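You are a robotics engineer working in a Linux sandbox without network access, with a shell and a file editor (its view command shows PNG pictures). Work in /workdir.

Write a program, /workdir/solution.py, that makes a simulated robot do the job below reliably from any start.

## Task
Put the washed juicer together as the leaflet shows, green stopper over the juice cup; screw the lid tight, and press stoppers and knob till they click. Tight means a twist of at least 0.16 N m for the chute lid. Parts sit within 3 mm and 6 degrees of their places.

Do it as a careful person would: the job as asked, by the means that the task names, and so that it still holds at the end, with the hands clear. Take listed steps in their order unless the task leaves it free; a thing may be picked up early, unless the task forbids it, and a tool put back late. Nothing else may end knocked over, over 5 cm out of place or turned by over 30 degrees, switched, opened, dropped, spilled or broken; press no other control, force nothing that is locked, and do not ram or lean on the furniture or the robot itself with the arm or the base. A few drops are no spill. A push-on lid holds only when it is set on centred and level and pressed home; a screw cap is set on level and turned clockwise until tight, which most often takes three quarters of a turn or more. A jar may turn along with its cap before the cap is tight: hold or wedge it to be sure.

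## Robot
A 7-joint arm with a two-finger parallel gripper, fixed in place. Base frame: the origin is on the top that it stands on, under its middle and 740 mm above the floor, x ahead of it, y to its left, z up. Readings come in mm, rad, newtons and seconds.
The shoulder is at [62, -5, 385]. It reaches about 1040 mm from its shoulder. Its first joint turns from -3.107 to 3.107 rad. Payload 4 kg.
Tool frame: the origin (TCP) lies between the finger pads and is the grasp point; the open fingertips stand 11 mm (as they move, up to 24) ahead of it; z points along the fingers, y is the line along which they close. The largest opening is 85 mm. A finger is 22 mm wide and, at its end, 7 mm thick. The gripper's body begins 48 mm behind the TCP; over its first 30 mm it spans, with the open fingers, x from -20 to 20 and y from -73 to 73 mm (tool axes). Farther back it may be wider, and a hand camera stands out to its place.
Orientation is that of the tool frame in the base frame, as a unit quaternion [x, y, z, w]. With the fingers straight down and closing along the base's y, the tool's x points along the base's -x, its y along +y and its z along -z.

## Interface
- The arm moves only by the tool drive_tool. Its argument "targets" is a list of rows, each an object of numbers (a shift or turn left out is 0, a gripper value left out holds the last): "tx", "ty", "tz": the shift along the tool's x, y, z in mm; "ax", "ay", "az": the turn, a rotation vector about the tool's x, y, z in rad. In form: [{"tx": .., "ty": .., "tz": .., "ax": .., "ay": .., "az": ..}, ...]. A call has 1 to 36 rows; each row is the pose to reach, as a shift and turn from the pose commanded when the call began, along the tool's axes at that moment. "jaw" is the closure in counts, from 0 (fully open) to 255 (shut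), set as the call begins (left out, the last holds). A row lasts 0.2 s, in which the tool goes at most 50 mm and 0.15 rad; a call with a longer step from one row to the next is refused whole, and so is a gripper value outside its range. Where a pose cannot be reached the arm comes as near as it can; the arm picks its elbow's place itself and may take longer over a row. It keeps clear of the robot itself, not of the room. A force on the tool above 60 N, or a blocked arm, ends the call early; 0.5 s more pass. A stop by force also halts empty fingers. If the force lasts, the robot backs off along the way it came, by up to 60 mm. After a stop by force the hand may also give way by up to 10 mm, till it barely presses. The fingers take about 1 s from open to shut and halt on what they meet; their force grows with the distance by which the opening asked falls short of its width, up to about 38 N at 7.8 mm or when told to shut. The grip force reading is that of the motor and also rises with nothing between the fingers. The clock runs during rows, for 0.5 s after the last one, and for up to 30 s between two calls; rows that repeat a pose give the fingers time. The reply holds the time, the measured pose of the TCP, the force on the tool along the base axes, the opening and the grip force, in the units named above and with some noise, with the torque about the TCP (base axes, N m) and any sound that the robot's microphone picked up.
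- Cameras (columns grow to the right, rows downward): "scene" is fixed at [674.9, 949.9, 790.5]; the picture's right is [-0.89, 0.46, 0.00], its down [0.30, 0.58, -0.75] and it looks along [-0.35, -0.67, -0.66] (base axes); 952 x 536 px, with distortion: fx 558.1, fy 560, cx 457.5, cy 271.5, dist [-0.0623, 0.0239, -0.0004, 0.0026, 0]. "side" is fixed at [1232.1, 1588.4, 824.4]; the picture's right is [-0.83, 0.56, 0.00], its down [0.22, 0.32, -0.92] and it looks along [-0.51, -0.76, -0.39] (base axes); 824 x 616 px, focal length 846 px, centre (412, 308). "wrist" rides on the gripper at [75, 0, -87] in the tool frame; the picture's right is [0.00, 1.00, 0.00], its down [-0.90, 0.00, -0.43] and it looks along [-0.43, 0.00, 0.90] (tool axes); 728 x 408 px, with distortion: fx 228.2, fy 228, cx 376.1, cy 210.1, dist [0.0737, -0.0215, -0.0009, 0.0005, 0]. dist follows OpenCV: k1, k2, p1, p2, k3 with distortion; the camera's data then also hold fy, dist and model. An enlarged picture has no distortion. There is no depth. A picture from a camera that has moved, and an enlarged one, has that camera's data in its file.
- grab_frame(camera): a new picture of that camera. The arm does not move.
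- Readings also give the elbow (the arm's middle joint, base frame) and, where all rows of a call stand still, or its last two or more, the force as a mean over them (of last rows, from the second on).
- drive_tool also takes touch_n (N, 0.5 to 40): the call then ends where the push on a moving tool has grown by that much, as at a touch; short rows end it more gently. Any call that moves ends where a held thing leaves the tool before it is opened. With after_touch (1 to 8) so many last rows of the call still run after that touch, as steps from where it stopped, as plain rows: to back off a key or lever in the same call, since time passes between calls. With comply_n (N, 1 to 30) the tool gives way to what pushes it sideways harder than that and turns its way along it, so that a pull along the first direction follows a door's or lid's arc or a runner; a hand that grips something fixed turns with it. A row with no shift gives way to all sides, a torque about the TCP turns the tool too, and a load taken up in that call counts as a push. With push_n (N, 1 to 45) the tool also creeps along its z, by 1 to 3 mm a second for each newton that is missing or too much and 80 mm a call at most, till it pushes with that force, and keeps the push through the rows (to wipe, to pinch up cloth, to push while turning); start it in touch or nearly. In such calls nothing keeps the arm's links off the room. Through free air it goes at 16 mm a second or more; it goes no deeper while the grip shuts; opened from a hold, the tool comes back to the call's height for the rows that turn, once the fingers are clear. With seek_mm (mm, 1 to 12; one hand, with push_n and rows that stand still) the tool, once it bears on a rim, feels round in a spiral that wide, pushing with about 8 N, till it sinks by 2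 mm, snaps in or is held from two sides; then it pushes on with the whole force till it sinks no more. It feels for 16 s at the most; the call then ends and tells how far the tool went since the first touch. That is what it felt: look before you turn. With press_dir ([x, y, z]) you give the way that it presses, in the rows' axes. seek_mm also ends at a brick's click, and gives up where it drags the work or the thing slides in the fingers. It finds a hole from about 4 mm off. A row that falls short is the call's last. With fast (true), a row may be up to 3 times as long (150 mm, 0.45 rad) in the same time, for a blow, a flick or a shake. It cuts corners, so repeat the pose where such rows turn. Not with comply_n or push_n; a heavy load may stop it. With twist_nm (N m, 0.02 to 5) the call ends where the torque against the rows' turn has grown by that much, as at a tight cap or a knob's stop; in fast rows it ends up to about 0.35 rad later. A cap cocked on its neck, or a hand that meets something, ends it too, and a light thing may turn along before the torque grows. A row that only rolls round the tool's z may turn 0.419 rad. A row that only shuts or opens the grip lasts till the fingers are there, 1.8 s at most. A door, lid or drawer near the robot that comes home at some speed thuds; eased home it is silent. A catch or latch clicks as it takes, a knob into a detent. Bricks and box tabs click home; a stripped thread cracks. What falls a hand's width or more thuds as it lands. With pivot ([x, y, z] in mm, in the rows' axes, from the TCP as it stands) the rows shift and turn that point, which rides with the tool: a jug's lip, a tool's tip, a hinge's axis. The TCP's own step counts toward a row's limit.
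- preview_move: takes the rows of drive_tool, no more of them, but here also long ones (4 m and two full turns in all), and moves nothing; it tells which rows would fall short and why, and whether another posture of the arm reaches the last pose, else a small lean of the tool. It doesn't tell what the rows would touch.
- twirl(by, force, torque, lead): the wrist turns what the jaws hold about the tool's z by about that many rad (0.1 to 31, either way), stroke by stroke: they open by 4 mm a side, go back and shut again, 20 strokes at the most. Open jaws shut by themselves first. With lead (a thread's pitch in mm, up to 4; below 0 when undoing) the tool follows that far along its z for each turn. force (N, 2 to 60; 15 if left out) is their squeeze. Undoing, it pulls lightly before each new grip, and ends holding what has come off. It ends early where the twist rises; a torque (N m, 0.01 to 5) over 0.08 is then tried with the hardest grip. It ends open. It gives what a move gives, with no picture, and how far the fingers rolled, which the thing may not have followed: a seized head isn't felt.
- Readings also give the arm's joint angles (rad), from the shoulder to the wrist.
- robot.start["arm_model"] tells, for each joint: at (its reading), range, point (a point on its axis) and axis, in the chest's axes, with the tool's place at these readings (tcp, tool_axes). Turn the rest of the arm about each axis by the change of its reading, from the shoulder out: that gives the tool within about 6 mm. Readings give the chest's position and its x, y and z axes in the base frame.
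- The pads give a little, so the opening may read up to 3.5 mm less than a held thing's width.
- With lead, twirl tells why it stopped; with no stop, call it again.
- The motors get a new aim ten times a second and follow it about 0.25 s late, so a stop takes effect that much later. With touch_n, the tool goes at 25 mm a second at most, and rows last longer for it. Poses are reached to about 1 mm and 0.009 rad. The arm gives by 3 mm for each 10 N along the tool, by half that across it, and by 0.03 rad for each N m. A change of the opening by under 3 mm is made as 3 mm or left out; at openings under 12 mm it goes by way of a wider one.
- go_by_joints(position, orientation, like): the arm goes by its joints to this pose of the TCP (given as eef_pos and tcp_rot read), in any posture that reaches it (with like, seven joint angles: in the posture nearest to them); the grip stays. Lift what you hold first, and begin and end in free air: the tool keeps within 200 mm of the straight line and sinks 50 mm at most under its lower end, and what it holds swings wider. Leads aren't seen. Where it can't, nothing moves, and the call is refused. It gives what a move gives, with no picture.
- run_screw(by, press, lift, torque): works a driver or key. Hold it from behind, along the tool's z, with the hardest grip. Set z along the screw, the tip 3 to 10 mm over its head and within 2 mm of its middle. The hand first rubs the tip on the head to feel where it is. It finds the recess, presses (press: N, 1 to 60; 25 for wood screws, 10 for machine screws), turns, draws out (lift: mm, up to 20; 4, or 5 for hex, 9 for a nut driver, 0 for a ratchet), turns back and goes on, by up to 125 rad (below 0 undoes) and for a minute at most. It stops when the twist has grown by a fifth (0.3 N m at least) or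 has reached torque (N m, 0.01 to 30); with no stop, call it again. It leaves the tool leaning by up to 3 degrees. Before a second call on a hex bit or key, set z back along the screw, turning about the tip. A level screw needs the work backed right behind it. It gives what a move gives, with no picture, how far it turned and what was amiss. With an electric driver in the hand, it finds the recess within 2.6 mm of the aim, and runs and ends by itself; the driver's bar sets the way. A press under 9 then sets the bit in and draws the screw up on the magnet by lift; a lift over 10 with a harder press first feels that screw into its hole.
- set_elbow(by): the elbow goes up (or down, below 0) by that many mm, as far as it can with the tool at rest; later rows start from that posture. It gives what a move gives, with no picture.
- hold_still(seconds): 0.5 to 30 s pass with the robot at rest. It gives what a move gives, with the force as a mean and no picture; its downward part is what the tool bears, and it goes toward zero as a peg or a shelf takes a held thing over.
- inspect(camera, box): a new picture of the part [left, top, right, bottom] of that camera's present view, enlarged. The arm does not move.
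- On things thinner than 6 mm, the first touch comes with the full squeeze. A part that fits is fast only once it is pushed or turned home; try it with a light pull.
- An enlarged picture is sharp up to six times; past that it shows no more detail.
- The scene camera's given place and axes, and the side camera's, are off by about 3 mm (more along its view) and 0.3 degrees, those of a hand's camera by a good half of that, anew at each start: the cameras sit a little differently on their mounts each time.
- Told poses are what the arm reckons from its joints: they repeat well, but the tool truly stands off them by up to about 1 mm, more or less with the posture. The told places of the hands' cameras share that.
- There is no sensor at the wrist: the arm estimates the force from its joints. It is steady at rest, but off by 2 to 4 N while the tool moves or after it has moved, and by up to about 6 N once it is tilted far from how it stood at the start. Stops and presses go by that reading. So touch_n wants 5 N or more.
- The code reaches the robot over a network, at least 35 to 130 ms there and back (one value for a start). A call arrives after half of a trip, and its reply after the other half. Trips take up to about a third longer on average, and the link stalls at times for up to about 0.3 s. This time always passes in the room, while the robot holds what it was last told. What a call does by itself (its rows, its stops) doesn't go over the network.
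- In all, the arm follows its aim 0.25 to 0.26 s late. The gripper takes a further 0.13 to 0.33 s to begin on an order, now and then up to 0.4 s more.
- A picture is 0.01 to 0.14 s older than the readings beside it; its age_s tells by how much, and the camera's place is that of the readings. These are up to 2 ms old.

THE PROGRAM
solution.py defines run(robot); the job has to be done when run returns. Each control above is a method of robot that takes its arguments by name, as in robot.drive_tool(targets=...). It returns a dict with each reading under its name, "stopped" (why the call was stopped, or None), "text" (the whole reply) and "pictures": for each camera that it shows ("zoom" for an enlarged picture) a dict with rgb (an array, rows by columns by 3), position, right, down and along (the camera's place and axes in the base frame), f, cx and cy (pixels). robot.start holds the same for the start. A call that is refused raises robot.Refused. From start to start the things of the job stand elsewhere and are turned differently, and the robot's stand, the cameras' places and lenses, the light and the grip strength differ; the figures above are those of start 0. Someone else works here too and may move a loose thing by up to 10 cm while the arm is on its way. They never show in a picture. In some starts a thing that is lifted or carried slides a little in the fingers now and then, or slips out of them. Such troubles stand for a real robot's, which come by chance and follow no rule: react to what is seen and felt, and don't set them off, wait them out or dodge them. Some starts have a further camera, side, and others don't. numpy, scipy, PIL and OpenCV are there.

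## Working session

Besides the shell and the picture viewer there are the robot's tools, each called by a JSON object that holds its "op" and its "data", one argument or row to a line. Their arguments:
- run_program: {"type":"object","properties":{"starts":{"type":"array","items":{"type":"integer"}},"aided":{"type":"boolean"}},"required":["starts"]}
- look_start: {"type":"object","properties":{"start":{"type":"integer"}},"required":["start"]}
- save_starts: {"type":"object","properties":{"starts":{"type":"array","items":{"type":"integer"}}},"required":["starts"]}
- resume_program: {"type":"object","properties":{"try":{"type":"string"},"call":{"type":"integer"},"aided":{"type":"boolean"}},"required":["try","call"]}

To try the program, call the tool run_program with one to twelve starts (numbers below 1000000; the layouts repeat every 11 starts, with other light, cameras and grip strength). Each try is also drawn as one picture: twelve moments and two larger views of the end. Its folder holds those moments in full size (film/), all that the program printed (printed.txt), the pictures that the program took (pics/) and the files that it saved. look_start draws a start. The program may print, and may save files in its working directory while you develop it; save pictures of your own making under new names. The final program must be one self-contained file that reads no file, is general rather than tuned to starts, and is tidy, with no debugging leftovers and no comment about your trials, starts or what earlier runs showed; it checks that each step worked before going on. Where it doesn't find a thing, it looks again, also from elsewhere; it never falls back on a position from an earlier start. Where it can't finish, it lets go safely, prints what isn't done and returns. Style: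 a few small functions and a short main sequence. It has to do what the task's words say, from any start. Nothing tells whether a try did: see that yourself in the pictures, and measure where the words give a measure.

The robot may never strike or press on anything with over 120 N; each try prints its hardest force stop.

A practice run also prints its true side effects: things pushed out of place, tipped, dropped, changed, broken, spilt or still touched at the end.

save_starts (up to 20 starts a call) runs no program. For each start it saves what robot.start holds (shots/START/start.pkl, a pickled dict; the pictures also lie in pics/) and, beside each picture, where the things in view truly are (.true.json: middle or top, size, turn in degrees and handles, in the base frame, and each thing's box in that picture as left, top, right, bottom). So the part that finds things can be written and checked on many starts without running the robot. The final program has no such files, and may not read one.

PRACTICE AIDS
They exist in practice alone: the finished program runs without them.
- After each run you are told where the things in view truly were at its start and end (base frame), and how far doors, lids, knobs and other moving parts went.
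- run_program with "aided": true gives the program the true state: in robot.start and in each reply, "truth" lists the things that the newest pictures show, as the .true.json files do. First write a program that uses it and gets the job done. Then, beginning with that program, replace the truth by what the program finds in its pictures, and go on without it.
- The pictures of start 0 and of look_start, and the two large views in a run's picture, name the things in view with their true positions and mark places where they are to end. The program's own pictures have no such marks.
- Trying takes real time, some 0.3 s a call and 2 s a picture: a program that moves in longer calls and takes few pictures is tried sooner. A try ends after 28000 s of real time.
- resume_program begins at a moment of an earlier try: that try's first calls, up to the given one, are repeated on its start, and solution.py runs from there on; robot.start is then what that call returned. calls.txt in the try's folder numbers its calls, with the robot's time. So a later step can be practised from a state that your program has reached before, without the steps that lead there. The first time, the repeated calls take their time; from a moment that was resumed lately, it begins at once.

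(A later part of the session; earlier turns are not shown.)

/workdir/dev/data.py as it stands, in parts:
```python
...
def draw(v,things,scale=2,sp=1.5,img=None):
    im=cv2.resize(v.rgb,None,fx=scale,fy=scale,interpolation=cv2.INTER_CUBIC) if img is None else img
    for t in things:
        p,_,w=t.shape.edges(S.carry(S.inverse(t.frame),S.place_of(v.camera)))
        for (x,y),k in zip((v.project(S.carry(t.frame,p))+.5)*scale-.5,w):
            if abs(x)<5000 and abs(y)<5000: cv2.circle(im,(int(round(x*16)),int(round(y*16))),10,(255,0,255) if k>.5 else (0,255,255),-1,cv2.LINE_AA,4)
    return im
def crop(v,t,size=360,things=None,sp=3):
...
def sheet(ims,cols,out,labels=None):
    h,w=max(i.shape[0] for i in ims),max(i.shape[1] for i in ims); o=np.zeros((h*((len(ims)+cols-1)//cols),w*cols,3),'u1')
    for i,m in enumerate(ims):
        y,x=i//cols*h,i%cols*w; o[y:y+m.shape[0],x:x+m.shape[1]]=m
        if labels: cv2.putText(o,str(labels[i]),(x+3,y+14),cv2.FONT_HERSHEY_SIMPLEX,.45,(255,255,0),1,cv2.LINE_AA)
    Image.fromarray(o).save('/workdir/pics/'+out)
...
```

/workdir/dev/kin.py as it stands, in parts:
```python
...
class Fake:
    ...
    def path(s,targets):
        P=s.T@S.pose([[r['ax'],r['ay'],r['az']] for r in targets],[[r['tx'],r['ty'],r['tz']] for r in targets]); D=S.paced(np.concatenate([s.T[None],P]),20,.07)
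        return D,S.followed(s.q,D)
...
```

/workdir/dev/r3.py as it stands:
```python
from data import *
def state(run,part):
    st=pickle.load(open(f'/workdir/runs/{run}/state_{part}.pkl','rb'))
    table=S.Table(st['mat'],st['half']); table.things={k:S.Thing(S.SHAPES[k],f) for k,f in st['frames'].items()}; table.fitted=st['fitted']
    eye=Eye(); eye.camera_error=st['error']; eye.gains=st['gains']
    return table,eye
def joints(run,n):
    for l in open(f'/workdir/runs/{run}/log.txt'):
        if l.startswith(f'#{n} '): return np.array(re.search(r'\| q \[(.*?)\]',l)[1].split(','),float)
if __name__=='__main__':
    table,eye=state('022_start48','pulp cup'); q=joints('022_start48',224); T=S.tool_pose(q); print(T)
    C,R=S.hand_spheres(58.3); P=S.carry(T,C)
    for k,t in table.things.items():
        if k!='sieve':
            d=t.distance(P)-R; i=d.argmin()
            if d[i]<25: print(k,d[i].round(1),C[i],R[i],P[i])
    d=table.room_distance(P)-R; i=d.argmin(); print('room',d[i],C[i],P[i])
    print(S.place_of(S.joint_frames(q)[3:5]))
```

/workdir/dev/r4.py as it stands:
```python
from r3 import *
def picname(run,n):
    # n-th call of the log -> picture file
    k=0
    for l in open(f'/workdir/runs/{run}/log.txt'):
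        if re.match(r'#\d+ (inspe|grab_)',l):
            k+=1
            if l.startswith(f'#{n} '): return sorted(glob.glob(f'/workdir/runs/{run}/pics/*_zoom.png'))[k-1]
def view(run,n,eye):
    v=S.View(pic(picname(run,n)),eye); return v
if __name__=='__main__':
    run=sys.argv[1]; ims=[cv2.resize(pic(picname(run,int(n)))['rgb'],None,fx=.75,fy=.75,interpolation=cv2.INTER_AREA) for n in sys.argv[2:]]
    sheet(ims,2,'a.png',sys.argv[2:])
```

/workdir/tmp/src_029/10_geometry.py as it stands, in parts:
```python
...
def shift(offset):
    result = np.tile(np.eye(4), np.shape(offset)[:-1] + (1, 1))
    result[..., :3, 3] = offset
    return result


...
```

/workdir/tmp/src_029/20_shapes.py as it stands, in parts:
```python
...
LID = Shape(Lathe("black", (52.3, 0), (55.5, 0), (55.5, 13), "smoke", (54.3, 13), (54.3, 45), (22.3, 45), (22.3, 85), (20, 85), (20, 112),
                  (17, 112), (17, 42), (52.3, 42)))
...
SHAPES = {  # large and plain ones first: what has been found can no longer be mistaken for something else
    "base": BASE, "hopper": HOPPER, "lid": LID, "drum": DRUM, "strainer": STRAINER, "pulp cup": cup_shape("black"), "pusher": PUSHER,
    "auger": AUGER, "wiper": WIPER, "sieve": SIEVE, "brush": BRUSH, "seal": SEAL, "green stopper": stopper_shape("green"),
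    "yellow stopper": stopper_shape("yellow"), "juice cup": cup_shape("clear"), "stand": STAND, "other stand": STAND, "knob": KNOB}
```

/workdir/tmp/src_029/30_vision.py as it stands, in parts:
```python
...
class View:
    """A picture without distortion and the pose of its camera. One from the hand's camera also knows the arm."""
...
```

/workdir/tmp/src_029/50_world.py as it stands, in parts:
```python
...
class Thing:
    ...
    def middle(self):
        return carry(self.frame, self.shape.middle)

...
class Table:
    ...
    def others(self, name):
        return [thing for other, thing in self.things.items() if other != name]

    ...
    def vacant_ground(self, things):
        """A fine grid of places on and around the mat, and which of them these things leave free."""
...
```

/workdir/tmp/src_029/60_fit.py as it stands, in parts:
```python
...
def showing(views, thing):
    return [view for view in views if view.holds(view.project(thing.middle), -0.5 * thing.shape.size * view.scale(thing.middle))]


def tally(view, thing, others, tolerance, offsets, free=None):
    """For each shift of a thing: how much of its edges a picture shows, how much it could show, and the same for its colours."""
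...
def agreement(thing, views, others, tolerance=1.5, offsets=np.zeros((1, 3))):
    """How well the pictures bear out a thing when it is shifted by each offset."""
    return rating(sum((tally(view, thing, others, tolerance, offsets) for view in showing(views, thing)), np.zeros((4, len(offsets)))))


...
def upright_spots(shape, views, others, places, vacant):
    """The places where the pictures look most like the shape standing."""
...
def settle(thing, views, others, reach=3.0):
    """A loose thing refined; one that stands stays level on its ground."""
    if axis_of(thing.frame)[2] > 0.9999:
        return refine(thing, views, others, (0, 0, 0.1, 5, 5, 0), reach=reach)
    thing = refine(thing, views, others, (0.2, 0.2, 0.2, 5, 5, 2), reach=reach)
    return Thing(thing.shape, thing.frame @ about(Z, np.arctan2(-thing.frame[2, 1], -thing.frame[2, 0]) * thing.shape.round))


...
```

{"op": "run_program", "data": {
  "starts": [99,100,101,102,103,104,105,106,107,108,109],
  "aided": true
}}

```text
start 99: the program ran to its end; ended at 1065 s after 563 calls; force stops 0; side effects: none; picture: runs/029_start99/film.png
truly, at the start (base frame, mm): clear juice cup middle [421.0, 72.0, 55.0], turned -2.0 degrees; black pulp cup middle [520.0, -215.0, 55.0], turned 103.0 degrees; green froth sieve middle [525.0, 506.0, 27.0], turned 40.0 degrees; juicer drum middle [198.0, -204.0, 40.0], turned -97.0 degrees; orange shaft seal middle [491.0, 4.0, 22.0], turned -166.0 degrees; grey wiper frame middle [412.0, -236.0, 45.0], turned 8.0 degrees; mesh strainer middle [452.0, -70.0, 52.0], turned 101.0 degrees; brown auger middle [523.0, 290.0, 48.0], turned -133.0 degrees; red hopper middle [218.0, 476.0, 32.0], turned -143.0 degrees; black pusher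 middle [391.0, 594.0, 19.0], turned -161.0 degrees; mesh brush middle [442.0, 492.0, 61.0], turned 90.0 degrees; green juice stopper middle [378.0, -128.0, 21.0], turned 99.0 degrees; yellow pulp stopper middle [425.0, 136.0, 21.0], turned -162.0 degrees; chute lid middle [237.0, 327.0, 68.0], turned 90.0 degrees; speed knob middle [552.0, -45.0, 13.0], turned 96.0 degrees; juicer motor base middle [302.0, 97.0, 88.0], turned 90.0 degrees
truly, at the end (base frame, mm): clear juice cup middle [302.0, 198.0, 63.0], turned 35.0 degrees; black pulp cup middle [302.0, -3.0, 63.0], turned 87.0 degrees; green froth sieve middle [302.0, 198.0, 100.0], turned 40.0 degrees; juicer drum middle [302.0, 97.0, 155.0], turned 91.0 degrees; orange shaft seal middle [302.0, 97.0, 137.0], turned 107.0 degrees; grey wiper frame middle [302.0, 97.0, 164.0], turned 28.0 degrees; mesh strainer middle [302.0, 97.0, 171.0], turned 71.0 degrees; brown auger middle [301.0, 97.0, 183.0], turned 148.0 degrees; red hopper middle [302.0, 96.0, 275.0], turned 172.0 degrees; black pusher middle [302.0, 97.0, 271.0], turned -100.0 degrees; mesh brush middle [247.0, -25.0, 69.0], turned 89.0 degrees; green juice stopper middle [301.0, 178.0, 163.0], turned 80.0 degrees; yellow pulp stopper middle [304.0, 16.0, 163.0], turned -95.0 degrees; chute lid middle [302.0, 97.0, 226.0], turned -108.0 degrees; speed knob middle [247.0, 219.0, 32.0], turned -15.0 degrees; juicer motor base middle [302.0, 97.0, 88.0], turned 90.0 degrees
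done

start 100: the program ran to its end; ended at 1089 s after 567 calls; force stops 0; side effects: none; picture: runs/029_start100/film.png
truly, at the start (base frame, mm): clear juice cup middle [553.0, -313.0, 55.0], turned -44.0 degrees; black pulp cup middle [-226.0, -491.0, 29.0], turned -81.0 degrees; green froth sieve middle [758.0, -403.0, 23.0], turned -84.0 degrees; juicer drum middle [69.0, -238.0, 40.0], turned -82.0 degrees; orange shaft seal middle [339.0, -363.0, 22.0], turned 92.0 degrees; grey wiper frame middle [-96.0, -335.0, 45.0], turned 164.0 degrees; mesh strainer middle [4.0, -472.0, 52.0], turned -89.0 degrees; brown auger middle [448.0, -429.0, 48.0], turned 30.0 degrees; red hopper middle [710.0, -157.0, 32.0], turned -86.0 degrees; black pusher middle [538.0, -435.0, 59.0], turned -176.0 degrees; mesh brush middle [692.0, -392.0, 61.0], turned 0.0 degrees; green juice stopper middle [284.0, -452.0, 21.0], turned 152.0 degrees; yellow pulp stopper middle [165.0, -450.0, 21.0], turned 19.0 degrees; chute lid middle [536.0, -135.0, 68.0], turned -113.0 degrees; speed knob middle [89.0, -386.0, 22.0], turned -46.0 degrees; leaflet middle [634.0, 81.0, 133.0], turned 2.0 degrees
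truly, at the end (base frame, mm): clear juice cup middle [397.0, -252.0, 63.0], turned -139.0 degrees; black pulp cup middle [197.0, -253.0, 63.0], turned 150.0 degrees; green froth sieve middle [399.0, -252.0, 100.0], turned 41.0 degrees; juicer drum middle [298.0, -253.0, 155.0], turned 2.0 degrees; orange shaft seal middle [297.0, -252.0, 137.0], turned 136.0 degrees; grey wiper frame middle [298.0, -252.0, 164.0], turned -39.0 degrees; mesh strainer middle [298.0, -252.0, 171.0], turned -47.0 degrees; brown auger middle [298.0, -252.0, 183.0], turned -160.0 degrees; red hopper middle [297.0, -253.0, 275.0], turned -84.0 degrees; black pusher middle [298.0, -253.0, 271.0], turned 27.0 degrees; mesh brush middle [175.0, -198.0, 69.0], turned 90.0 degrees; green juice stopper middle [379.0, -251.0, 163.0], turned 40.0 degrees; yellow pulp stopper middle [217.0, -255.0, 163.0], turned -148.0 degrees; chute lid middle [298.0, -253.0, 226.0], turned 60.0 degrees; speed knob middle [419.0, -197.0, 32.0], turned 29.0 degrees; juicer motor base middle [297.0, -252.0, 88.0], turned 0.0 degrees
done

start 101: the program ran to its end; ended at 1060 s after 562 calls; force stops 0; side effects: none; picture: runs/029_start101/film.png
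truly, at the start (base frame, mm): clear juice cup middle [518.0, 507.0, 55.0], turned -142.0 degrees; black pulp cup middle [430.0, -280.0, 55.0], turned -74.0 degrees; green froth sieve middle [366.0, 617.0, 21.0], turned -113.0 degrees; juicer drum middle [198.0, -188.0, 40.0], turned 100.0 degrees; orange shaft seal middle [482.0, 231.0, 22.0], turned -128.0 degrees; grey wiper frame middle [365.0, -142.0, 45.0], turned -178.0 degrees; mesh strainer middle [519.0, -82.0, 52.0], turned 36.0 degrees; brown auger middle [463.0, 351.0, 48.0], turned 5.0 degrees; red hopper middle [189.0, 514.0, 32.0], turned 84.0 degrees; black pusher middle [401.0, 499.0, 59.0], turned 92.0 degrees; mesh brush middle [442.0, 542.0, 61.0], turned 90.0 degrees; green juice stopper middle [335.0, -226.0, 21.0], turned 37.0 degrees; yellow pulp stopper middle [452.0, 184.0, 21.0], turned -177.0 degrees; chute lid middle [237.0, 377.0, 68.0], turned 90.0 degrees; speed knob middle [513.0, 43.0, 22.0], turned -56.0 degrees; juicer motor base middle [302.0, 147.0, 88.0], turned 90.0 degrees
truly, at the end (base frame, mm): clear juice cup middle [302.0, 248.0, 63.0], turned 166.0 degrees; black pulp cup middle [302.0, 47.0, 63.0], turned -89.0 degrees; green froth sieve middle [302.0, 246.0, 100.0], turned 99.0 degrees; juicer drum middle [302.0, 146.0, 155.0], turned 92.0 degrees; orange shaft seal middle [302.0, 146.0, 137.0], turned -121.0 degrees; grey wiper frame middle [303.0, 146.0, 164.0], turned -101.0 degrees; mesh strainer middle [302.0, 146.0, 171.0], turned 79.0 degrees; brown auger middle [302.0, 147.0, 183.0], turned -165.0 degrees; red hopper middle [303.0, 146.0, 275.0], turned -164.0 degrees; black pusher middle [303.0, 146.0, 271.0], turned -166.0 degrees; mesh brush middle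 [248.0, 25.0, 69.0], turned 105.0 degrees; green juice stopper middle [300.0, 227.0, 163.0], turned 119.0 degrees; yellow pulp stopper middle [305.0, 65.0, 163.0], turned -68.0 degrees; chute lid middle [302.0, 146.0, 226.0], turned -179.0 degrees; speed knob middle [247.0, 269.0, 32.0], turned 48.0 degrees; juicer motor base middle [302.0, 147.0, 88.0], turned 90.0 degrees
auger: it slipped out of the fingers
done

start 102: the program ran to its end; ended at 1192 s after 415 calls; force stops 0; side effects: none; picture: runs/029_start102/film.png
truly, at the start (base frame, mm): clear juice cup middle [481.0, 438.0, 55.0], turned 176.0 degrees; black pulp cup middle [528.0, -193.0, 55.0], turned -46.0 degrees; green froth sieve middle [512.0, 715.0, 21.0], turned -102.0 degrees; juicer drum middle [292.0, -53.0, 40.0], turned 90.0 degrees; orange shaft seal middle [480.0, 250.0, 22.0], turned -15.0 degrees; grey wiper frame middle [427.0, -53.0, 45.0], turned 90.0 degrees; mesh strainer middle [542.0, -32.0, 52.0], turned -2.0 degrees; brown auger middle [504.0, 565.0, 48.0], turned -76.0 degrees; red hopper middle [287.0, 622.0, 32.0], turned 90.0 degrees; black pusher middle [396.0, 633.0, 59.0], turned 4.0 degrees; mesh brush middle [492.0, 642.0, 61.0], turned 90.0 degrees; green juice stopper middle [590.0, 54.0, 13.0], turned 4.0 degrees; yellow pulp stopper middle [482.0, 371.0, 21.0], turned -165.0 degrees; chute lid middle [257.0, 497.0, 68.0], turned 7.0 degrees; speed knob middle [448.0, 43.0, 22.0], turned 173.0 degrees; juicer motor base middle [352.0, 247.0, 88.0], turned 90.0 degrees
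truly, at the end (base frame, mm): clear juice cup middle [481.0, 438.0, 55.0], turned 176.0 degrees; black pulp cup middle [528.0, -193.0, 55.0], turned -46.0 degrees; green froth sieve middle [512.0, 715.0, 21.0], turned -102.0 degrees; juicer drum middle [292.0, -53.0, 40.0], turned 90.0 degrees; orange shaft seal middle [480.0, 250.0, 22.0], turned -15.0 degrees; grey wiper frame middle [427.0, -53.0, 45.0], turned 90.0 degrees; mesh strainer middle [542.0, -32.0, 52.0], turned -2.0 degrees; brown auger middle [504.0, 565.0, 48.0], turned -76.0 degrees; red hopper middle [287.0, 622.0, 32.0], turned 90.0 degrees; black pusher middle [396.0, 633.0, 59.0], turned 4.0 degrees; mesh brush middle [298.0, 125.0, 69.0], turned 165.0 degrees; green juice stopper middle [590.0, 54.0, 13.0], turned 6.0 degrees; yellow pulp stopper middle [481.0, 370.0, 21.0], turned -155.0 degrees; chute lid middle [257.0, 497.0, 68.0], turned 7.0 degrees; speed knob middle [297.0, 369.0, 32.0], turned 135.0 degrees; juicer motor base middle [352.0, 247.0, 88.0], turned 90.0 degrees
juice cup: it is not where I last saw it
juice cup: it is not where I last saw it
juice cup: it is not where I last saw it
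juice cup: it is not where I last saw it
juice cup: the arm has no free way there
juice cup: it is not where I last saw it
juice cup: it is not where I last saw it
juice cup: it is not where I last saw it
juice cup: it is not where I last saw it
juice cup: the juice cup had moved
juice cup: it is not where I last saw it
juice cup: it is not where I last saw it
STOPPED the juice cup does not go into its place ['juice cup', 'pulp cup', 'sieve', 'drum', 'yellow stopper', 'green stopper', 'seal', 'wiper', 'strainer', 'auger', 'lid', 'hopper', 'pusher']

start 103: the program ran to its end; ended at 1108 s after 555 calls; force stops 0; side effects: none; picture: runs/029_start103/film.png
truly, at the start (base frame, mm): clear juice cup middle [575.0, 73.0, 55.0], turned 66.0 degrees; black pulp cup middle [219.0, -510.0, 55.0], turned -56.0 degrees; green froth sieve middle [727.0, 224.0, 25.0], turned 56.0 degrees; juicer drum middle [57.0, -272.0, 40.0], turned -133.0 degrees; orange shaft seal middle [656.0, -118.0, 11.0], turned 45.0 degrees; grey wiper frame middle [100.0, -417.0, 45.0], turned -130.0 degrees; mesh strainer middle [225.0, -358.0, 52.0], turned 62.0 degrees; brown auger middle [598.0, -47.0, 48.0], turned 148.0 degrees; red hopper middle [602.0, 240.0, 32.0], turned 132.0 degrees; black pusher middle [655.0, 8.0, 59.0], turned -154.0 degrees; mesh brush middle [731.0, 106.0, 61.0], turned 45.0 degrees; green juice stopper middle [312.0, -377.0, 21.0], turned 175.0 degrees; yellow pulp stopper middle [354.0, -253.0, 21.0], turned -110.0 degrees; chute lid middle [477.0, 158.0, 68.0], turned 133.0 degrees; speed knob middle [503.0, -225.0, 22.0], turned 11.0 degrees; juicer motor base middle [353.0, -74.0, 88.0], turned 45.0 degrees
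truly, at the end (base frame, mm): clear juice cup middle [424.0, -3.0, 63.0], turned 9.0 degrees; black pulp cup middle [282.0, -144.0, 63.0], turned -67.0 degrees; green froth sieve middle [425.0, -2.0, 100.0], turned -133.0 degrees; juicer drum middle [354.0, -74.0, 155.0], turned 46.0 degrees; orange shaft seal middle [354.0, -74.0, 137.0], turned -123.0 degrees; grey wiper frame middle [354.0, -74.0, 164.0], turned 20.0 degrees; mesh strainer middle [354.0, -74.0, 171.0], turned -3.0 degrees; brown auger middle [354.0, -74.0, 183.0], turned -16.0 degrees; red hopper middle [355.0, -74.0, 275.0], turned -109.0 degrees; black pusher middle [355.0, -75.0, 271.0], turned 65.0 degrees; mesh brush middle [228.0, -122.0, 69.0], turned 61.0 degrees; green juice stopper middle [410.0, -16.0, 163.0], turned 51.0 degrees; yellow pulp stopper middle [298.0, -133.0, 163.0], turned -151.0 degrees; chute lid middle [354.0, -74.0, 226.0], turned 30.0 degrees; speed knob middle [400.0, 51.0, 32.0], turned 99.0 degrees; juicer motor base middle [353.0, -74.0, 88.0], turned 45.0 degrees
done

start 104: the program ran to its end; ended at 949 s after 349 calls; force stops 0; side effects: none; picture: runs/029_start104/film.png
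truly, at the start (base frame, mm): clear juice cup middle [556.0, 463.0, 55.0], turned 54.0 degrees; black pulp cup middle [396.0, -100.0, 55.0], turned -104.0 degrees; green froth sieve middle [434.0, 519.0, 27.0], turned -165.0 degrees; juicer drum middle [276.0, -167.0, 40.0], turned 99.0 degrees; orange shaft seal middle [462.0, 313.0, 22.0], turned 159.0 degrees; grey wiper frame middle [422.0, -241.0, 45.0], turned -87.0 degrees; mesh strainer middle [546.0, 146.0, 52.0], turned -170.0 degrees; brown auger middle [575.0, 338.0, 48.0], turned 43.0 degrees; red hopper middle [287.0, 522.0, 32.0], turned 90.0 degrees; black pusher middle [469.0, 645.0, 19.0], turned 24.0 degrees; mesh brush middle [492.0, 542.0, 61.0], turned 90.0 degrees; green juice stopper middle [549.0, -162.0, 21.0], turned 139.0 degrees; yellow pulp stopper middle [483.0, 218.0, 21.0], turned -142.0 degrees; chute lid middle [287.0, 377.0, 68.0], turned 90.0 degrees; speed knob middle [475.0, -147.0, 22.0], turned -135.0 degrees; juicer motor base middle [352.0, 147.0, 88.0], turned 90.0 degrees
truly, at the end (base frame, mm): clear juice cup middle [353.0, 247.0, 63.0], turned 77.0 degrees; black pulp cup middle [352.0, 48.0, 63.0], turned 91.0 degrees; green froth sieve middle [353.0, 248.0, 100.0], turned -50.0 degrees; juicer drum middle [352.0, 147.0, 155.0], turned 90.0 degrees; orange shaft seal middle [462.0, 313.0, 22.0], turned 159.0 degrees; grey wiper frame middle [422.0, -241.0, 45.0], turned -87.0 degrees; mesh strainer middle [546.0, 146.0, 52.0], turned -170.0 degrees; brown auger middle [575.0, 338.0, 48.0], turned 43.0 degrees; red hopper middle [287.0, 522.0, 32.0], turned 90.0 degrees; black pusher middle [469.0, 645.0, 19.0], turned 24.0 degrees; mesh brush middle [298.0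, 25.0, 69.0], turned -90.0 degrees; green juice stopper middle [549.0, -162.0, 21.0], turned 139.0 degrees; yellow pulp stopper middle [442.0, 151.0, 21.0], turned 170.0 degrees; chute lid middle [287.0, 377.0, 68.0], turned 90.0 degrees; speed knob middle [297.0, 269.0, 32.0], turned -59.0 degrees; juicer motor base middle [352.0, 147.0, 88.0], turned 90.0 degrees
yellow stopper: the fingers closed to 10.1 mm
yellow stopper: it is not where I last saw it
yellow stopper: I can't get the fingers round it
yellow stopper: I can't get the fingers round it
yellow stopper: I can't get the fingers round it
yellow stopper: I can't get the fingers round it
yellow stopper: I can't get the fingers round it
yellow stopper: I can't get the fingers round it
yellow stopper: I can't get the fingers round it
yellow stopper: I can't get the fingers round it
yellow stopper: I can't get the fingers round it
yellow stopper: I can't get the fingers round it
STOPPED the yellow stopper does not go into its place ['yellow stopper', 'green stopper', 'seal', 'wiper', 'strainer', 'auger', 'lid', 'hopper', 'pusher']

start 105: the program ran to its end; ended at 1500 s after 784 calls; force stops 0; side effects: none; picture: runs/029_start105/film.png
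truly, at the start (base frame, mm): clear juice cup middle [894.0, 73.0, 55.0], turned 11.0 degrees; black pulp cup middle [104.0, -499.0, 29.0], turned 121.0 degrees; green froth sieve middle [818.0, 189.0, 22.0], turned -124.0 degrees; juicer drum middle [112.0, -249.0, 40.0], turned -111.0 degrees; orange shaft seal middle [670.0, -107.0, 22.0], turned -100.0 degrees; grey wiper frame middle [303.0, -271.0, 45.0], turned -46.0 degrees; mesh strainer middle [211.0, -374.0, 52.0], turned 52.0 degrees; brown auger middle [517.0, -176.0, 48.0], turned 156.0 degrees; red hopper middle [632.0, 277.0, 32.0], turned 95.0 degrees; black pusher middle [711.0, -47.0, 59.0], turned 55.0 degrees; mesh brush middle [802.0, 106.0, 61.0], turned 45.0 degrees; green juice stopper middle [581.0, -82.0, 21.0], turned 159.0 degrees; yellow pulp stopper middle [640.0, -128.0, 21.0], turned 103.0 degrees; chute lid middle [540.0, 134.0, 68.0], turned 45.0 degrees; speed knob middle [630.0, 47.0, 22.0], turned 142.0 degrees; juicer motor base middle [424.0, -74.0, 88.0], turned 45.0 degrees
truly, at the end (base frame, mm): clear juice cup middle [495.0, -3.0, 63.0], turned -105.0 degrees; black pulp cup middle [353.0, -145.0, 65.0], turned -68.0 degrees; green froth sieve middle [496.0, -4.0, 100.0], turned -143.0 degrees; juicer drum middle [423.0, -75.0, 155.0], turned 45.0 degrees; orange shaft seal middle [424.0, -75.0, 137.0], turned -70.0 degrees; grey wiper frame middle [423.0, -76.0, 164.0], turned 46.0 degrees; mesh strainer middle [423.0, -75.0, 171.0], turned 0.0 degrees; brown auger middle [424.0, -74.0, 183.0], turned -171.0 degrees; red hopper middle [423.0, -75.0, 275.0], turned 102.0 degrees; black pusher middle [423.0, -75.0, 271.0], turned 26.0 degrees; mesh brush middle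 [299.0, -121.0, 69.0], turned 136.0 degrees; green juice stopper middle [481.0, -17.0, 163.0], turned 154.0 degrees; yellow pulp stopper middle [366.0, -132.0, 163.0], turned -142.0 degrees; chute lid middle [423.0, -75.0, 226.0], turned -19.0 degrees; speed knob middle [471.0, 51.0, 32.0], turned -152.0 degrees; juicer motor base middle [424.0, -74.0, 88.0], turned 45.0 degrees
brush: the brush had moved
pulp cup: the auger had moved
pulp cup: the auger had moved
pulp cup: the auger had moved
pulp cup: the auger had moved
pulp cup: the auger had moved
yellow stopper: the yellow stopper had moved
wiper: it does not go in
hopper: the fingers closed to 0.0 mm
done

start 106: the program ran to its end; ended at 1093 s after 589 calls; force stops 0; side effects: none; picture: runs/029_start106/film.png
truly, at the start (base frame, mm): clear juice cup middle [651.0, 78.0, 55.0], turned 113.0 degrees; black pulp cup middle [294.0, -513.0, 55.0], turned 112.0 degrees; green froth sieve middle [742.0, 154.0, 27.0], turned 177.0 degrees; juicer drum middle [180.0, -202.0, 40.0], turned 44.0 degrees; orange shaft seal middle [657.0, -190.0, 11.0], turned 46.0 degrees; grey wiper frame middle [302.0, -265.0, 45.0], turned -50.0 degrees; mesh strainer middle [327.0, -405.0, 52.0], turned -47.0 degrees; brown auger middle [688.0, -46.0, 48.0], turned -127.0 degrees; red hopper middle [626.0, 261.0, 32.0], turned 83.0 degrees; black pusher middle [776.0, 11.0, 59.0], turned 179.0 degrees; mesh brush middle [802.0, 106.0, 61.0], turned 45.0 degrees; green juice stopper middle [183.0, -423.0, 21.0], turned 131.0 degrees; yellow pulp stopper middle [467.0, -200.0, 21.0], turned 132.0 degrees; chute lid middle [540.0, 134.0, 68.0], turned 45.0 degrees; speed knob middle [539.0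, -302.0, 15.0], turned 87.0 degrees; juicer motor base middle [424.0, -74.0, 88.0], turned 45.0 degrees
truly, at the end (base frame, mm): clear juice cup middle [494.0, -4.0, 63.0], turned 142.0 degrees; black pulp cup middle [353.0, -145.0, 63.0], turned -50.0 degrees; green froth sieve middle [495.0, -3.0, 100.0], turned 74.0 degrees; juicer drum middle [424.0, -75.0, 155.0], turned 46.0 degrees; orange shaft seal middle [424.0, -74.0, 137.0], turned -141.0 degrees; grey wiper frame middle [424.0, -75.0, 164.0], turned 92.0 degrees; mesh strainer middle [424.0, -75.0, 171.0], turned -127.0 degrees; brown auger middle [423.0, -74.0, 183.0], turned 179.0 degrees; red hopper middle [425.0, -75.0, 275.0], turned 62.0 degrees; black pusher middle [425.0, -75.0, 271.0], turned 157.0 degrees; mesh brush middle [299.0, -122.0, 69.0], turned 136.0 degrees; green juice stopper middle [480.0, -16.0, 163.0], turned 87.0 degrees; yellow pulp stopper middle [368.0, -133.0, 163.0], turned -115.0 degrees; chute lid middle [424.0, -75.0, 226.0], turned -16.0 degrees; speed knob middle [471.0, 51.0, 32.0], turned 47.0 degrees; juicer motor base middle [424.0, -74.0, 88.0], turned 45.0 degrees
pulp cup: it slid in the fingers
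done

start 107: the program ran to its end; ended at 1070 s after 567 calls; force stops 0; side effects: none; picture: runs/029_start107/film.png
truly, at the start (base frame, mm): clear juice cup middle [615.0, 216.0, 55.0], turned -8.0 degrees; black pulp cup middle [577.0, -326.0, 29.0], turned 3.0 degrees; green froth sieve middle [588.0, 426.0, 27.0], turned -88.0 degrees; juicer drum middle [381.0, -204.0, 40.0], turned -168.0 degrees; orange shaft seal middle [570.0, 353.0, 22.0], turned -153.0 degrees; grey wiper frame middle [513.0, -51.0, 45.0], turned -175.0 degrees; mesh strainer middle [640.0, -84.0, 52.0], turned 53.0 degrees; brown auger middle [674.0, 328.0, 48.0], turned -82.0 degrees; red hopper middle [387.0, 572.0, 32.0], turned 90.0 degrees; black pusher middle [511.0, 451.0, 59.0], turned -29.0 degrees; mesh brush middle [592.0, 592.0, 61.0], turned 90.0 degrees; green juice stopper middle [679.0, 83.0, 21.0], turned 91.0 degrees; yellow pulp stopper middle [550.0, 510.0, 21.0], turned -121.0 degrees; chute lid middle [387.0, 427.0, 68.0], turned 90.0 degrees; speed knob middle [696.0, 24.0, 10.0], turned -10.0 degrees; juicer motor base middle [452.0, 197.0, 88.0], turned 90.0 degrees
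truly, at the end (base frame, mm): clear juice cup middle [452.0, 297.0, 63.0], turned 95.0 degrees; black pulp cup middle [452.0, 97.0, 63.0], turned -179.0 degrees; green froth sieve middle [452.0, 297.0, 100.0], turned -168.0 degrees; juicer drum middle [453.0, 198.0, 155.0], turned 91.0 degrees; orange shaft seal middle [452.0, 197.0, 137.0], turned -30.0 degrees; grey wiper frame middle [453.0, 197.0, 164.0], turned 43.0 degrees; mesh strainer middle [453.0, 198.0, 171.0], turned -137.0 degrees; brown auger middle [451.0, 197.0, 183.0], turned -22.0 degrees; red hopper middle [452.0, 198.0, 275.0], turned 93.0 degrees; black pusher middle [453.0, 198.0, 271.0], turned 16.0 degrees; mesh brush middle [397.0, 75.0, 69.0], turned 177.0 degrees; green juice stopper middle [452.0, 279.0, 163.0], turned 116.0 degrees; yellow pulp stopper middle [454.0, 117.0, 163.0], turned -106.0 degrees; chute lid middle [453.0, 198.0, 226.0], turned 120.0 degrees; speed knob middle [397.0, 319.0, 32.0], turned -25.0 degrees; juicer motor base middle [452.0, 197.0, 88.0], turned 90.0 degrees
yellow stopper: it has not clicked
done

start 108: the program ran to its end; ended at 1143 s after 601 calls; force stops 0; side effects: none; picture: runs/029_start108/film.png
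truly, at the start (base frame, mm): clear juice cup middle [569.0, 305.0, 55.0], turned 179.0 degrees; black pulp cup middle [408.0, -236.0, 55.0], turned -51.0 degrees; green froth sieve middle [400.0, 598.0, 27.0], turned 146.0 degrees; juicer drum middle [268.0, -138.0, 40.0], turned -90.0 degrees; orange shaft seal middle [561.0, 116.0, 22.0], turned 82.0 degrees; grey wiper frame middle [552.0, 18.0, 45.0], turned 134.0 degrees; mesh strainer middle [569.0, -275.0, 47.0], turned 26.0 degrees; brown auger middle [575.0, 635.0, 48.0], turned 159.0 degrees; red hopper middle [254.0, 580.0, 32.0], turned 58.0 degrees; black pusher middle [548.0, 476.0, 59.0], turned -35.0 degrees; mesh brush middle [492.0, 592.0, 61.0], turned 90.0 degrees; green juice stopper middle [534.0, -184.0, 21.0], turned -161.0 degrees; yellow pulp stopper middle [569.0, 365.0, 21.0], turned -110.0 degrees; chute lid middle [287.0, 427.0, 68.0], turned 90.0 degrees; speed knob middle [393.0, 491.0, 22.0], turned 134.0 degrees
truly, at the end (base frame, mm): clear juice cup middle [352.0, 297.0, 63.0], turned -61.0 degrees; black pulp cup middle [353.0, 97.0, 63.0], turned -69.0 degrees; green froth sieve middle [353.0, 298.0, 100.0], turned 56.0 degrees; juicer drum middle [352.0, 198.0, 155.0], turned 92.0 degrees; orange shaft seal middle [352.0, 197.0, 137.0], turned -3.0 degrees; grey wiper frame middle [353.0, 197.0, 164.0], turned 167.0 degrees; mesh strainer middle [353.0, 197.0, 171.0], turned -32.0 degrees; brown auger middle [352.0, 198.0, 183.0], turned -132.0 degrees; red hopper middle [352.0, 197.0, 275.0], turned 179.0 degrees; black pusher middle [352.0, 197.0, 271.0], turned 152.0 degrees; mesh brush middle [297.0, 75.0, 69.0], turned -180.0 degrees; green juice stopper middle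 [350.0, 279.0, 163.0], turned 133.0 degrees; yellow pulp stopper middle [355.0, 117.0, 163.0], turned -48.0 degrees; chute lid middle [352.0, 198.0, 226.0], turned -178.0 degrees; speed knob middle [297.0, 319.0, 32.0], turned -44.0 degrees; juicer motor base middle [352.0, 197.0, 88.0], turned 90.0 degrees
wiper: it slid in the fingers
done

start 109: the program ran to its end; ended at 1080 s after 579 calls; force stops 0; side effects: none; picture: runs/029_start109/film.png
truly, at the start (base frame, mm): clear juice cup middle [583.0, -154.0, 55.0], turned -44.0 degrees; black pulp cup middle [443.0, -292.0, 55.0], turned 124.0 degrees; green froth sieve middle [696.0, 177.0, 27.0], turned 96.0 degrees; juicer drum middle [98.0, -244.0, 40.0], turned 45.0 degrees; orange shaft seal middle [396.0, -382.0, 11.0], turned -135.0 degrees; grey wiper frame middle [125.0, -408.0, 45.0], turned -123.0 degrees; mesh strainer middle [256.0, -471.0, 52.0], turned 40.0 degrees; brown auger middle [601.0, -7.0, 48.0], turned -156.0 degrees; red hopper middle [566.0, 279.0, 32.0], turned 179.0 degrees; black pusher middle [862.0, 119.0, 19.0], turned -48.0 degrees; mesh brush middle [731.0, 106.0, 61.0], turned 45.0 degrees; green juice stopper middle [300.0, -343.0, 21.0], turned 57.0 degrees; yellow pulp stopper middle [697.0, -4.0, 21.0], turned 167.0 degrees; chute lid middle [503.0, 84.0, 68.0], turned 134.0 degrees; speed knob middle [491.0, -245.0, 22.0], turned -88.0 degrees
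truly, at the end (base frame, mm): clear juice cup middle [423.0, -4.0, 63.0], turned 121.0 degrees; black pulp cup middle [282.0, -145.0, 63.0], turned 66.0 degrees; green froth sieve middle [423.0, -3.0, 100.0], turned 82.0 degrees; juicer drum middle [354.0, -74.0, 155.0], turned 46.0 degrees; orange shaft seal middle [353.0, -74.0, 137.0], turned -147.0 degrees; grey wiper frame middle [354.0, -75.0, 164.0], turned -146.0 degrees; mesh strainer middle [354.0, -74.0, 171.0], turned -78.0 degrees; brown auger middle [353.0, -73.0, 183.0], turned -81.0 degrees; red hopper middle [354.0, -74.0, 275.0], turned -64.0 degrees; black pusher middle [354.0, -74.0, 271.0], turned 138.0 degrees; mesh brush middle [227.0, -121.0, 69.0], turned -106.0 degrees; green juice stopper middle [410.0, -16.0, 163.0], turned 49.0 degrees; yellow pulp stopper middle [297.0, -132.0, 163.0], turned -108.0 degrees; chute lid middle [354.0, -74.0, 226.0], turned -87.0 degrees; speed knob middle [400.0, 51.0, 32.0], turned 31.0 degrees; juicer motor base middle [353.0, -74.0, 88.0], turned 45.0 degrees
drum: the drum had moved
done
```

```bash
cd /workdir; grep -n "^study\|^TROUBLE\|^before\|^doubtful\|=====" runs/029_start102/log.txt | cut -c1-150 | head -50; echo; awk '/===== yellow/{f=1} f' runs/029_start104/log.txt | grep "^study\|^TROUBLE\|^before\|^doubtful\|^plan\|TRUE" | cut -c1-130 | awk '!s[substr($0,index($0,"TRUE"))]++ || !/TRUE/' | head -30; echo; grep -n "^TROUBLE\|^doubtful \['" runs/029_start10[59]/log.txt | cut -c1-150
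```

```text
82:===== knob
87:study knob [0.64] [448.73  42.81  20.58] [0.01 0.   1.  ]
91:doubtful [] []
93:before knob 0.61 0.61 [0. 0. 0.] [448.73  42.81  21.58] [0.01 0.   1.  ]
122:study knob [0.61] [298.06 369.76  31.45] [ 0.01 -0.01  1.  ]
139:===== brush
144:study brush [0.57] [493.4 642.2  60. ] [0. 0. 1.]
148:doubtful [] []
150:before brush 0.52 0.52 [ 0. -1.  0.] [493.4 642.2  60. ] [0. 0. 1.]
175:study brush [0.67] [298.46 124.89  68.  ] [ 0. -0.  1.]
178:===== juice cup
187:study juice cup [0.23] [ 663.02 -204.67   50.5 ] [ 1.    0.02 -0.06]
211:TROUBLE juice cup: it is not where I last saw it
220:study juice cup [0.28] [142.01 272.59  41.18] [-0.87 -0.03  0.49]
230:TROUBLE juice cup: it is not where I last saw it
238:study juice cup [0.3] [619.09 315.54  40.26] [ 0.01 -1.   -0.05]
262:TROUBLE juice cup: it is not where I last saw it
270:study juice cup [0.21] [ 668.33 -208.62   26.93] [0.99 0.02 0.12]
277:TROUBLE juice cup: it is not where I last saw it
291:TROUBLE juice cup: the arm has no free way there
310:study juice cup [0.28] [ 268.15 -173.44   27.71] [-0.99  0.03  0.15]
318:TROUBLE juice cup: it is not where I last saw it
333:study juice cup [0.26] [711.11  67.17  41.4 ] [-0.95  0.17 -0.25]
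344:TROUBLE juice cup: it is not where I last saw it
368:study juice cup [0.26] [647.61 612.16  60.61] [-0.   -0.74 -0.67]
377:TROUBLE juice cup: it is not where I last saw it
385:study juice cup [0.31] [619.26 637.2   40.75] [0.01 1.   0.08]
408:TROUBLE juice cup: it is not where I last saw it
422:study juice cup [0.42] [126.05 283.3   47.85] [-0.23  0.89 -0.41]
430:doubtful ['juice cup'] ['juice cup']
441:TROUBLE juice cup: the juice cup had moved
455:study juice cup [0.28] [657.56 570.91  42.01] [ 1.   -0.   -0.04]
465:TROUBLE juice cup: it is not where I last saw it
481:study juice cup [0.26] [656.43 359.82  43.75] [ 0.99  0.03 -0.12]
490:TROUBLE juice cup: it is not where I last saw it

#218 inspe box=[313, 126, 434, 194]  TRUE [483.0, 218.0, 21.0] tilt 90 yaw -142.0
study yellow stopper [0.69] [483.18 218.41  20.91] [-0.62  0.79 -0.01]
plan yellow stopper 8 10.2
doubtful [] []
before yellow stopper 0.59 0.59 [0. 0. 0.] [483.18 218.41  21.14] [-0.62  0.79 -0.01]
TROUBLE yellow stopper: the fingers closed to 10.1 mm
#236 inspe box=[311, 125, 433, 193]  TRUE [442.0, 151.0, 21.0] tilt 90 yaw 170.0
study yellow stopper [0.06] [509.93 252.5   19.53] [ 0.29 -0.71  0.65]
TROUBLE yellow stopper: it is not where I last saw it
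study yellow stopper [0.63] [441.61 152.02  20.6 ] [ 0.18  0.98 -0.01]
plan yellow stopper 8 inf
TROUBLE yellow stopper: I can't get the fingers round it
study yellow stopper [0.66] [441.53 152.1   21.3 ] [ 0.18  0.98 -0.01]
plan yellow stopper 8 inf
TROUBLE yellow stopper: I can't get the fingers round it
study yellow stopper [0.64] [441.69 152.26  20.32] [ 0.18  0.98 -0.01]
plan yellow stopper 8 inf
TROUBLE yellow stopper: I can't get the fingers round it
study yellow stopper [0.66] [441.61 152.18  20.36] [ 0.17  0.98 -0.01]
plan yellow stopper 8 inf
TROUBLE yellow stopper: I can't get the fingers round it
study yellow stopper [0.63] [441.58 152.11  20.59] [0.18 0.98 0.  ]
plan yellow stopper 8 inf
TROUBLE yellow stopper: I can't get the fingers round it
study yellow stopper [0.67] [441.64 152.06  20.93] [ 0.17  0.98 -0.  ]
plan yellow stopper 8 inf
TROUBLE yellow stopper: I can't get the fingers round it
study yellow stopper [0.64] [441.59 151.97  20.99] [0.17 0.98 0.01]
plan yellow stopper 8 inf
TROUBLE yellow stopper: I can't get the fingers round it

runs/029_start105/log.txt:125:doubtful ['brush'] ['brush']
runs/029_start105/log.txt:134:TROUBLE brush: the brush had moved
runs/029_start105/log.txt:263:doubtful ['auger'] ['auger']
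runs/029_start105/log.txt:274:TROUBLE pulp cup: the auger had moved
runs/029_start105/log.txt:287:doubtful ['auger'] ['auger']
runs/029_start105/log.txt:296:TROUBLE pulp cup: the auger had moved
runs/029_start105/log.txt:310:doubtful ['auger'] ['auger']
runs/029_start105/log.txt:322:TROUBLE pulp cup: the auger had moved
runs/029_start105/log.txt:336:doubtful ['auger'] ['auger']
runs/029_start105/log.txt:345:TROUBLE pulp cup: the auger had moved
runs/029_start105/log.txt:359:doubtful ['auger'] ['auger']
runs/029_start105/log.txt:371:TROUBLE pulp cup: the auger had moved
runs/029_start105/log.txt:561:doubtful ['yellow stopper'] ['yellow stopper']
runs/029_start105/log.txt:570:TROUBLE yellow stopper: the yellow stopper had moved
runs/029_start105/log.txt:792:TROUBLE wiper: it does not go in
runs/029_start105/log.txt:998:TROUBLE hopper: the fingers closed to 0.0 mm
runs/029_start109/log.txt:281:doubtful ['drum'] ['drum']
runs/029_start109/log.txt:293:TROUBLE drum: the drum had moved
```

```bash
cd /workdir/dev; export OMP_NUM_THREADS=1; sed -n 261,263p ../runs/029_start105/log.txt | cut -c1-150; sed -n 123,125p ../runs/029_start105/log.txt | cut -c1-150; cat > v11.py <<'E'
from r4 import *
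run='029_start102'; table,eye=state(run,'survey')
vs=[S.View(pic(f),eye) for f in sorted(glob.glob(f'/workdir/runs/{run}/pics/*_zoom.png'))[:10]]
t=S.Thing(S.SHAPES['juice cup'],S.shift((481,438,12))); o=table.others('juice cup'); t=S.settle(t,vs,o)
print(t.middle,S.agreement(t,vs,o),{k:(x.middle.round(),round(S.agreement(x,vs,table.others(k))[0],2)) for k,x in table.things.items()})
g=table.vacant_ground(o); print(S.upright_spots(t.shape,vs,o,*g).round())
ims=[];big=S.Thing(S.LID,S.shift(t.middle-S.LID.middle))
for v in S.showing(vs,t)[:5]:
    print(S.tally(v,t,o,1.5,np.zeros((1,3)))[:,0].round())
    e=(np.min(np.split(v.edge_distances,8),0)==0); ims.append(crop(v,big,360,[])); rgb=v.rgb; v.rgb=rgb.copy(); v.rgb[e]=(255,0,0); ims.append(crop(v,big,360,[t])); v.rgb=rgb
sheet(ims,4,'a.png')
E
python3 v11.py
```

```text
#185 inspe box=[76, 42, 728, 408]  TRUE [445.0, -310.0, 41.0] tilt 89 yaw 130.0
#186 inspe box=[274, 63, 439, 156]  TRUE [445.0, -310.0, 41.0] tilt 89 yaw 130.0
doubtful ['auger'] ['auger']
#85 inspe box=[36, 0, 692, 367]  TRUE [802.0, 106.0, 61.0] tilt 0 yaw 45.0
#86 inspe box=[264, 160, 493, 288]  TRUE [802.0, 106.0, 61.0] tilt 0 yaw 45.0
doubtful ['brush'] ['brush']
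[481.18 438.45  54.5 ] [0.44] {'base': (array([353., 247.,  88.]), np.float64(0.65)), 'hopper': (array([289., 622.,  32.]), np.float64(0.79)), 'lid': (array([258., 497.,  68.]), np.float64(0.73)), 'drum': (array([293., -53.,  40.]), np.float64(0.62)), 'strainer': (array([543., -32.,  52.]), np.float64(0.67)), 'pulp cup': (array([ 529., -193.,   54.]), np.float64(0.7)), 'pusher': (array([398., 633.,  59.]), np.float64(0.55)), 'auger': (array([505., 566.,  48.]), np.float64(0.63)), 'wiper': (array([428., -53.,  45.]), np.float64(0.41)), 'sieve': (array([514., 715.,  21.]), np.float64(0.76)), 'brush': (array([493., 642.,  60.]), np.float64(0.48)), 'green stopper': (array([591.,  54.,  11.]), np.float64(0.64)), 'yellow stopper': (array([484., 371.,  21.]), np.float64(0.45)), 'juice cup': (array([ 640., -223.,   52.]), np.float64(0.52)), 'stand': (array([157., 248.,  10.]), np.float64(0.46)), 'knob': (array([447.,  43.,  21.]), np.float64(0.53)), 'seal': (array([481., 250.,  22.]), np.float64(0.34)), 'other stand': (array([ 727., -192.,   11.]), np.float64(0.0))}
[[481. 439.  12.]
 [142.  67.   0.]
 [157. 277.   0.]]
[37. 96. 42. 57.]
[53. 74. 17. 21.]
[21. 38. 17. 21.]
```

View /workdir/pics/a.png

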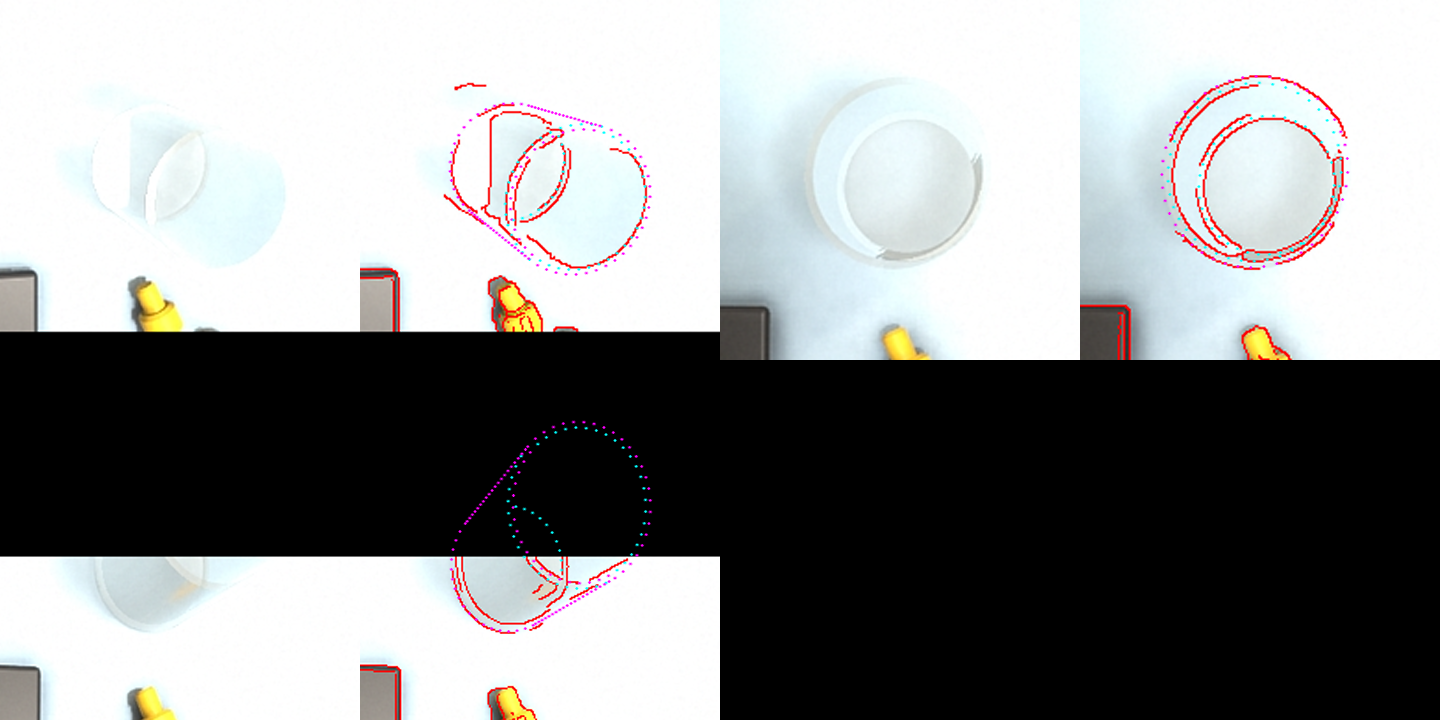

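```bash
cd /workdir/dev; export OMP_NUM_THREADS=1; cat > v12.py <<'E'
from r4 import *
run='029_start102'; table,eye=state(run,'survey'); print(eye.gains,table.half,table.mat[:3,3])
fs=sorted(glob.glob(f'/workdir/runs/{run}/pics/*_zoom.png'))
vs=[S.View(pic(f),eye) for f in fs[:10]]
sheet([cv2.resize(draw(v,[table.things['juice cup'],table.things['other stand'],table.things['stand']],1),None,fx=.68,fy=.68,interpolation=cv2.INTER_AREA) for v in vs]+[cv2.resize(pic(f)['rgb'],None,fx=.68,fy=.68,interpolation=cv2.INTER_AREA) for f in fs[10:11]+fs[32:33]],3,'a.png')
for run in sorted(glob.glob('/workdir/runs/02[789]_start*')):
    run=os.path.basename(run); table,eye=state(run,'survey'); fs=sorted(glob.glob(f'/workdir/runs/{run}/pics/*_zoom.png'))[:10]
    print(run[4:],eye.gains.round(2),round(100*np.mean([(pic(f)['rgb'].min(2)>250).mean() for f in fs]),1),end=' | ')
E
python3 v12.py
```

```text
[0.56 0.6  0.65] [450.21 190.33] [414.42 246.02   0.  ]
start60 [0.86 0.88 0.9 ] 0.0 | start63 [1.08 1.09 1.14] 0.0 | start66 [1.04 1.13 1.25] 0.0 | start67 [1.18 1.15 1.09] 0.0 | start71 [1.3  1.26 1.24] 0.0 | start74 [1.18 1.16 1.12] 0.0 | start75 [0.98 1.03 1.09] 0.0 | start76 [1.16 1.26 1.41] 0.0 | start80 [0.96 1.06 1.13] 0.0 | start81 [1.19 1.24 1.32] 0.0 | start88 [1.12 1.08 1.05] 0.0 | start89 [1.05 1.06 1.08] 0.0 | start90 [0.86 0.91 0.94] 0.0 | start91 [1.02 1.04 1.06] 0.0 | start92 [1.15 1.21 1.23] 0.0 | start93 [0.85 0.82 0.82] 0.1 | start94 [0.87 0.88 0.88] 0.0 | start95 [0.99 1.04 1.05] 0.0 | start96 [1.06 1.09 1.18] 0.0 | start97 [0.94 0.99 0.97] 0.2 | start98 [0.91 0.87 0.85] 0.2 | start100 [0.82 0.85 0.89] 0.1 | start101 [1.03 1.08 1.15] 0.0 | start102 [0.56 0.6  0.65] 37.5 | start103 [1.22 1.25 1.28] 0.0 | start104 [0.88 0.89 0.91] 0.0 | start105 [0.83 0.84 0.85] 0.1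 | start106 [1.07 1.09 1.1 ] 0.0 | start107 [0.74 0.77 0.81] 0.1 | start108 [1.04 1.09 1.09] 0.0 | start109 [0.81 0.85 0.87] 0.2 | start99 [1.36 1.38 1.38] 0.0 | 
```

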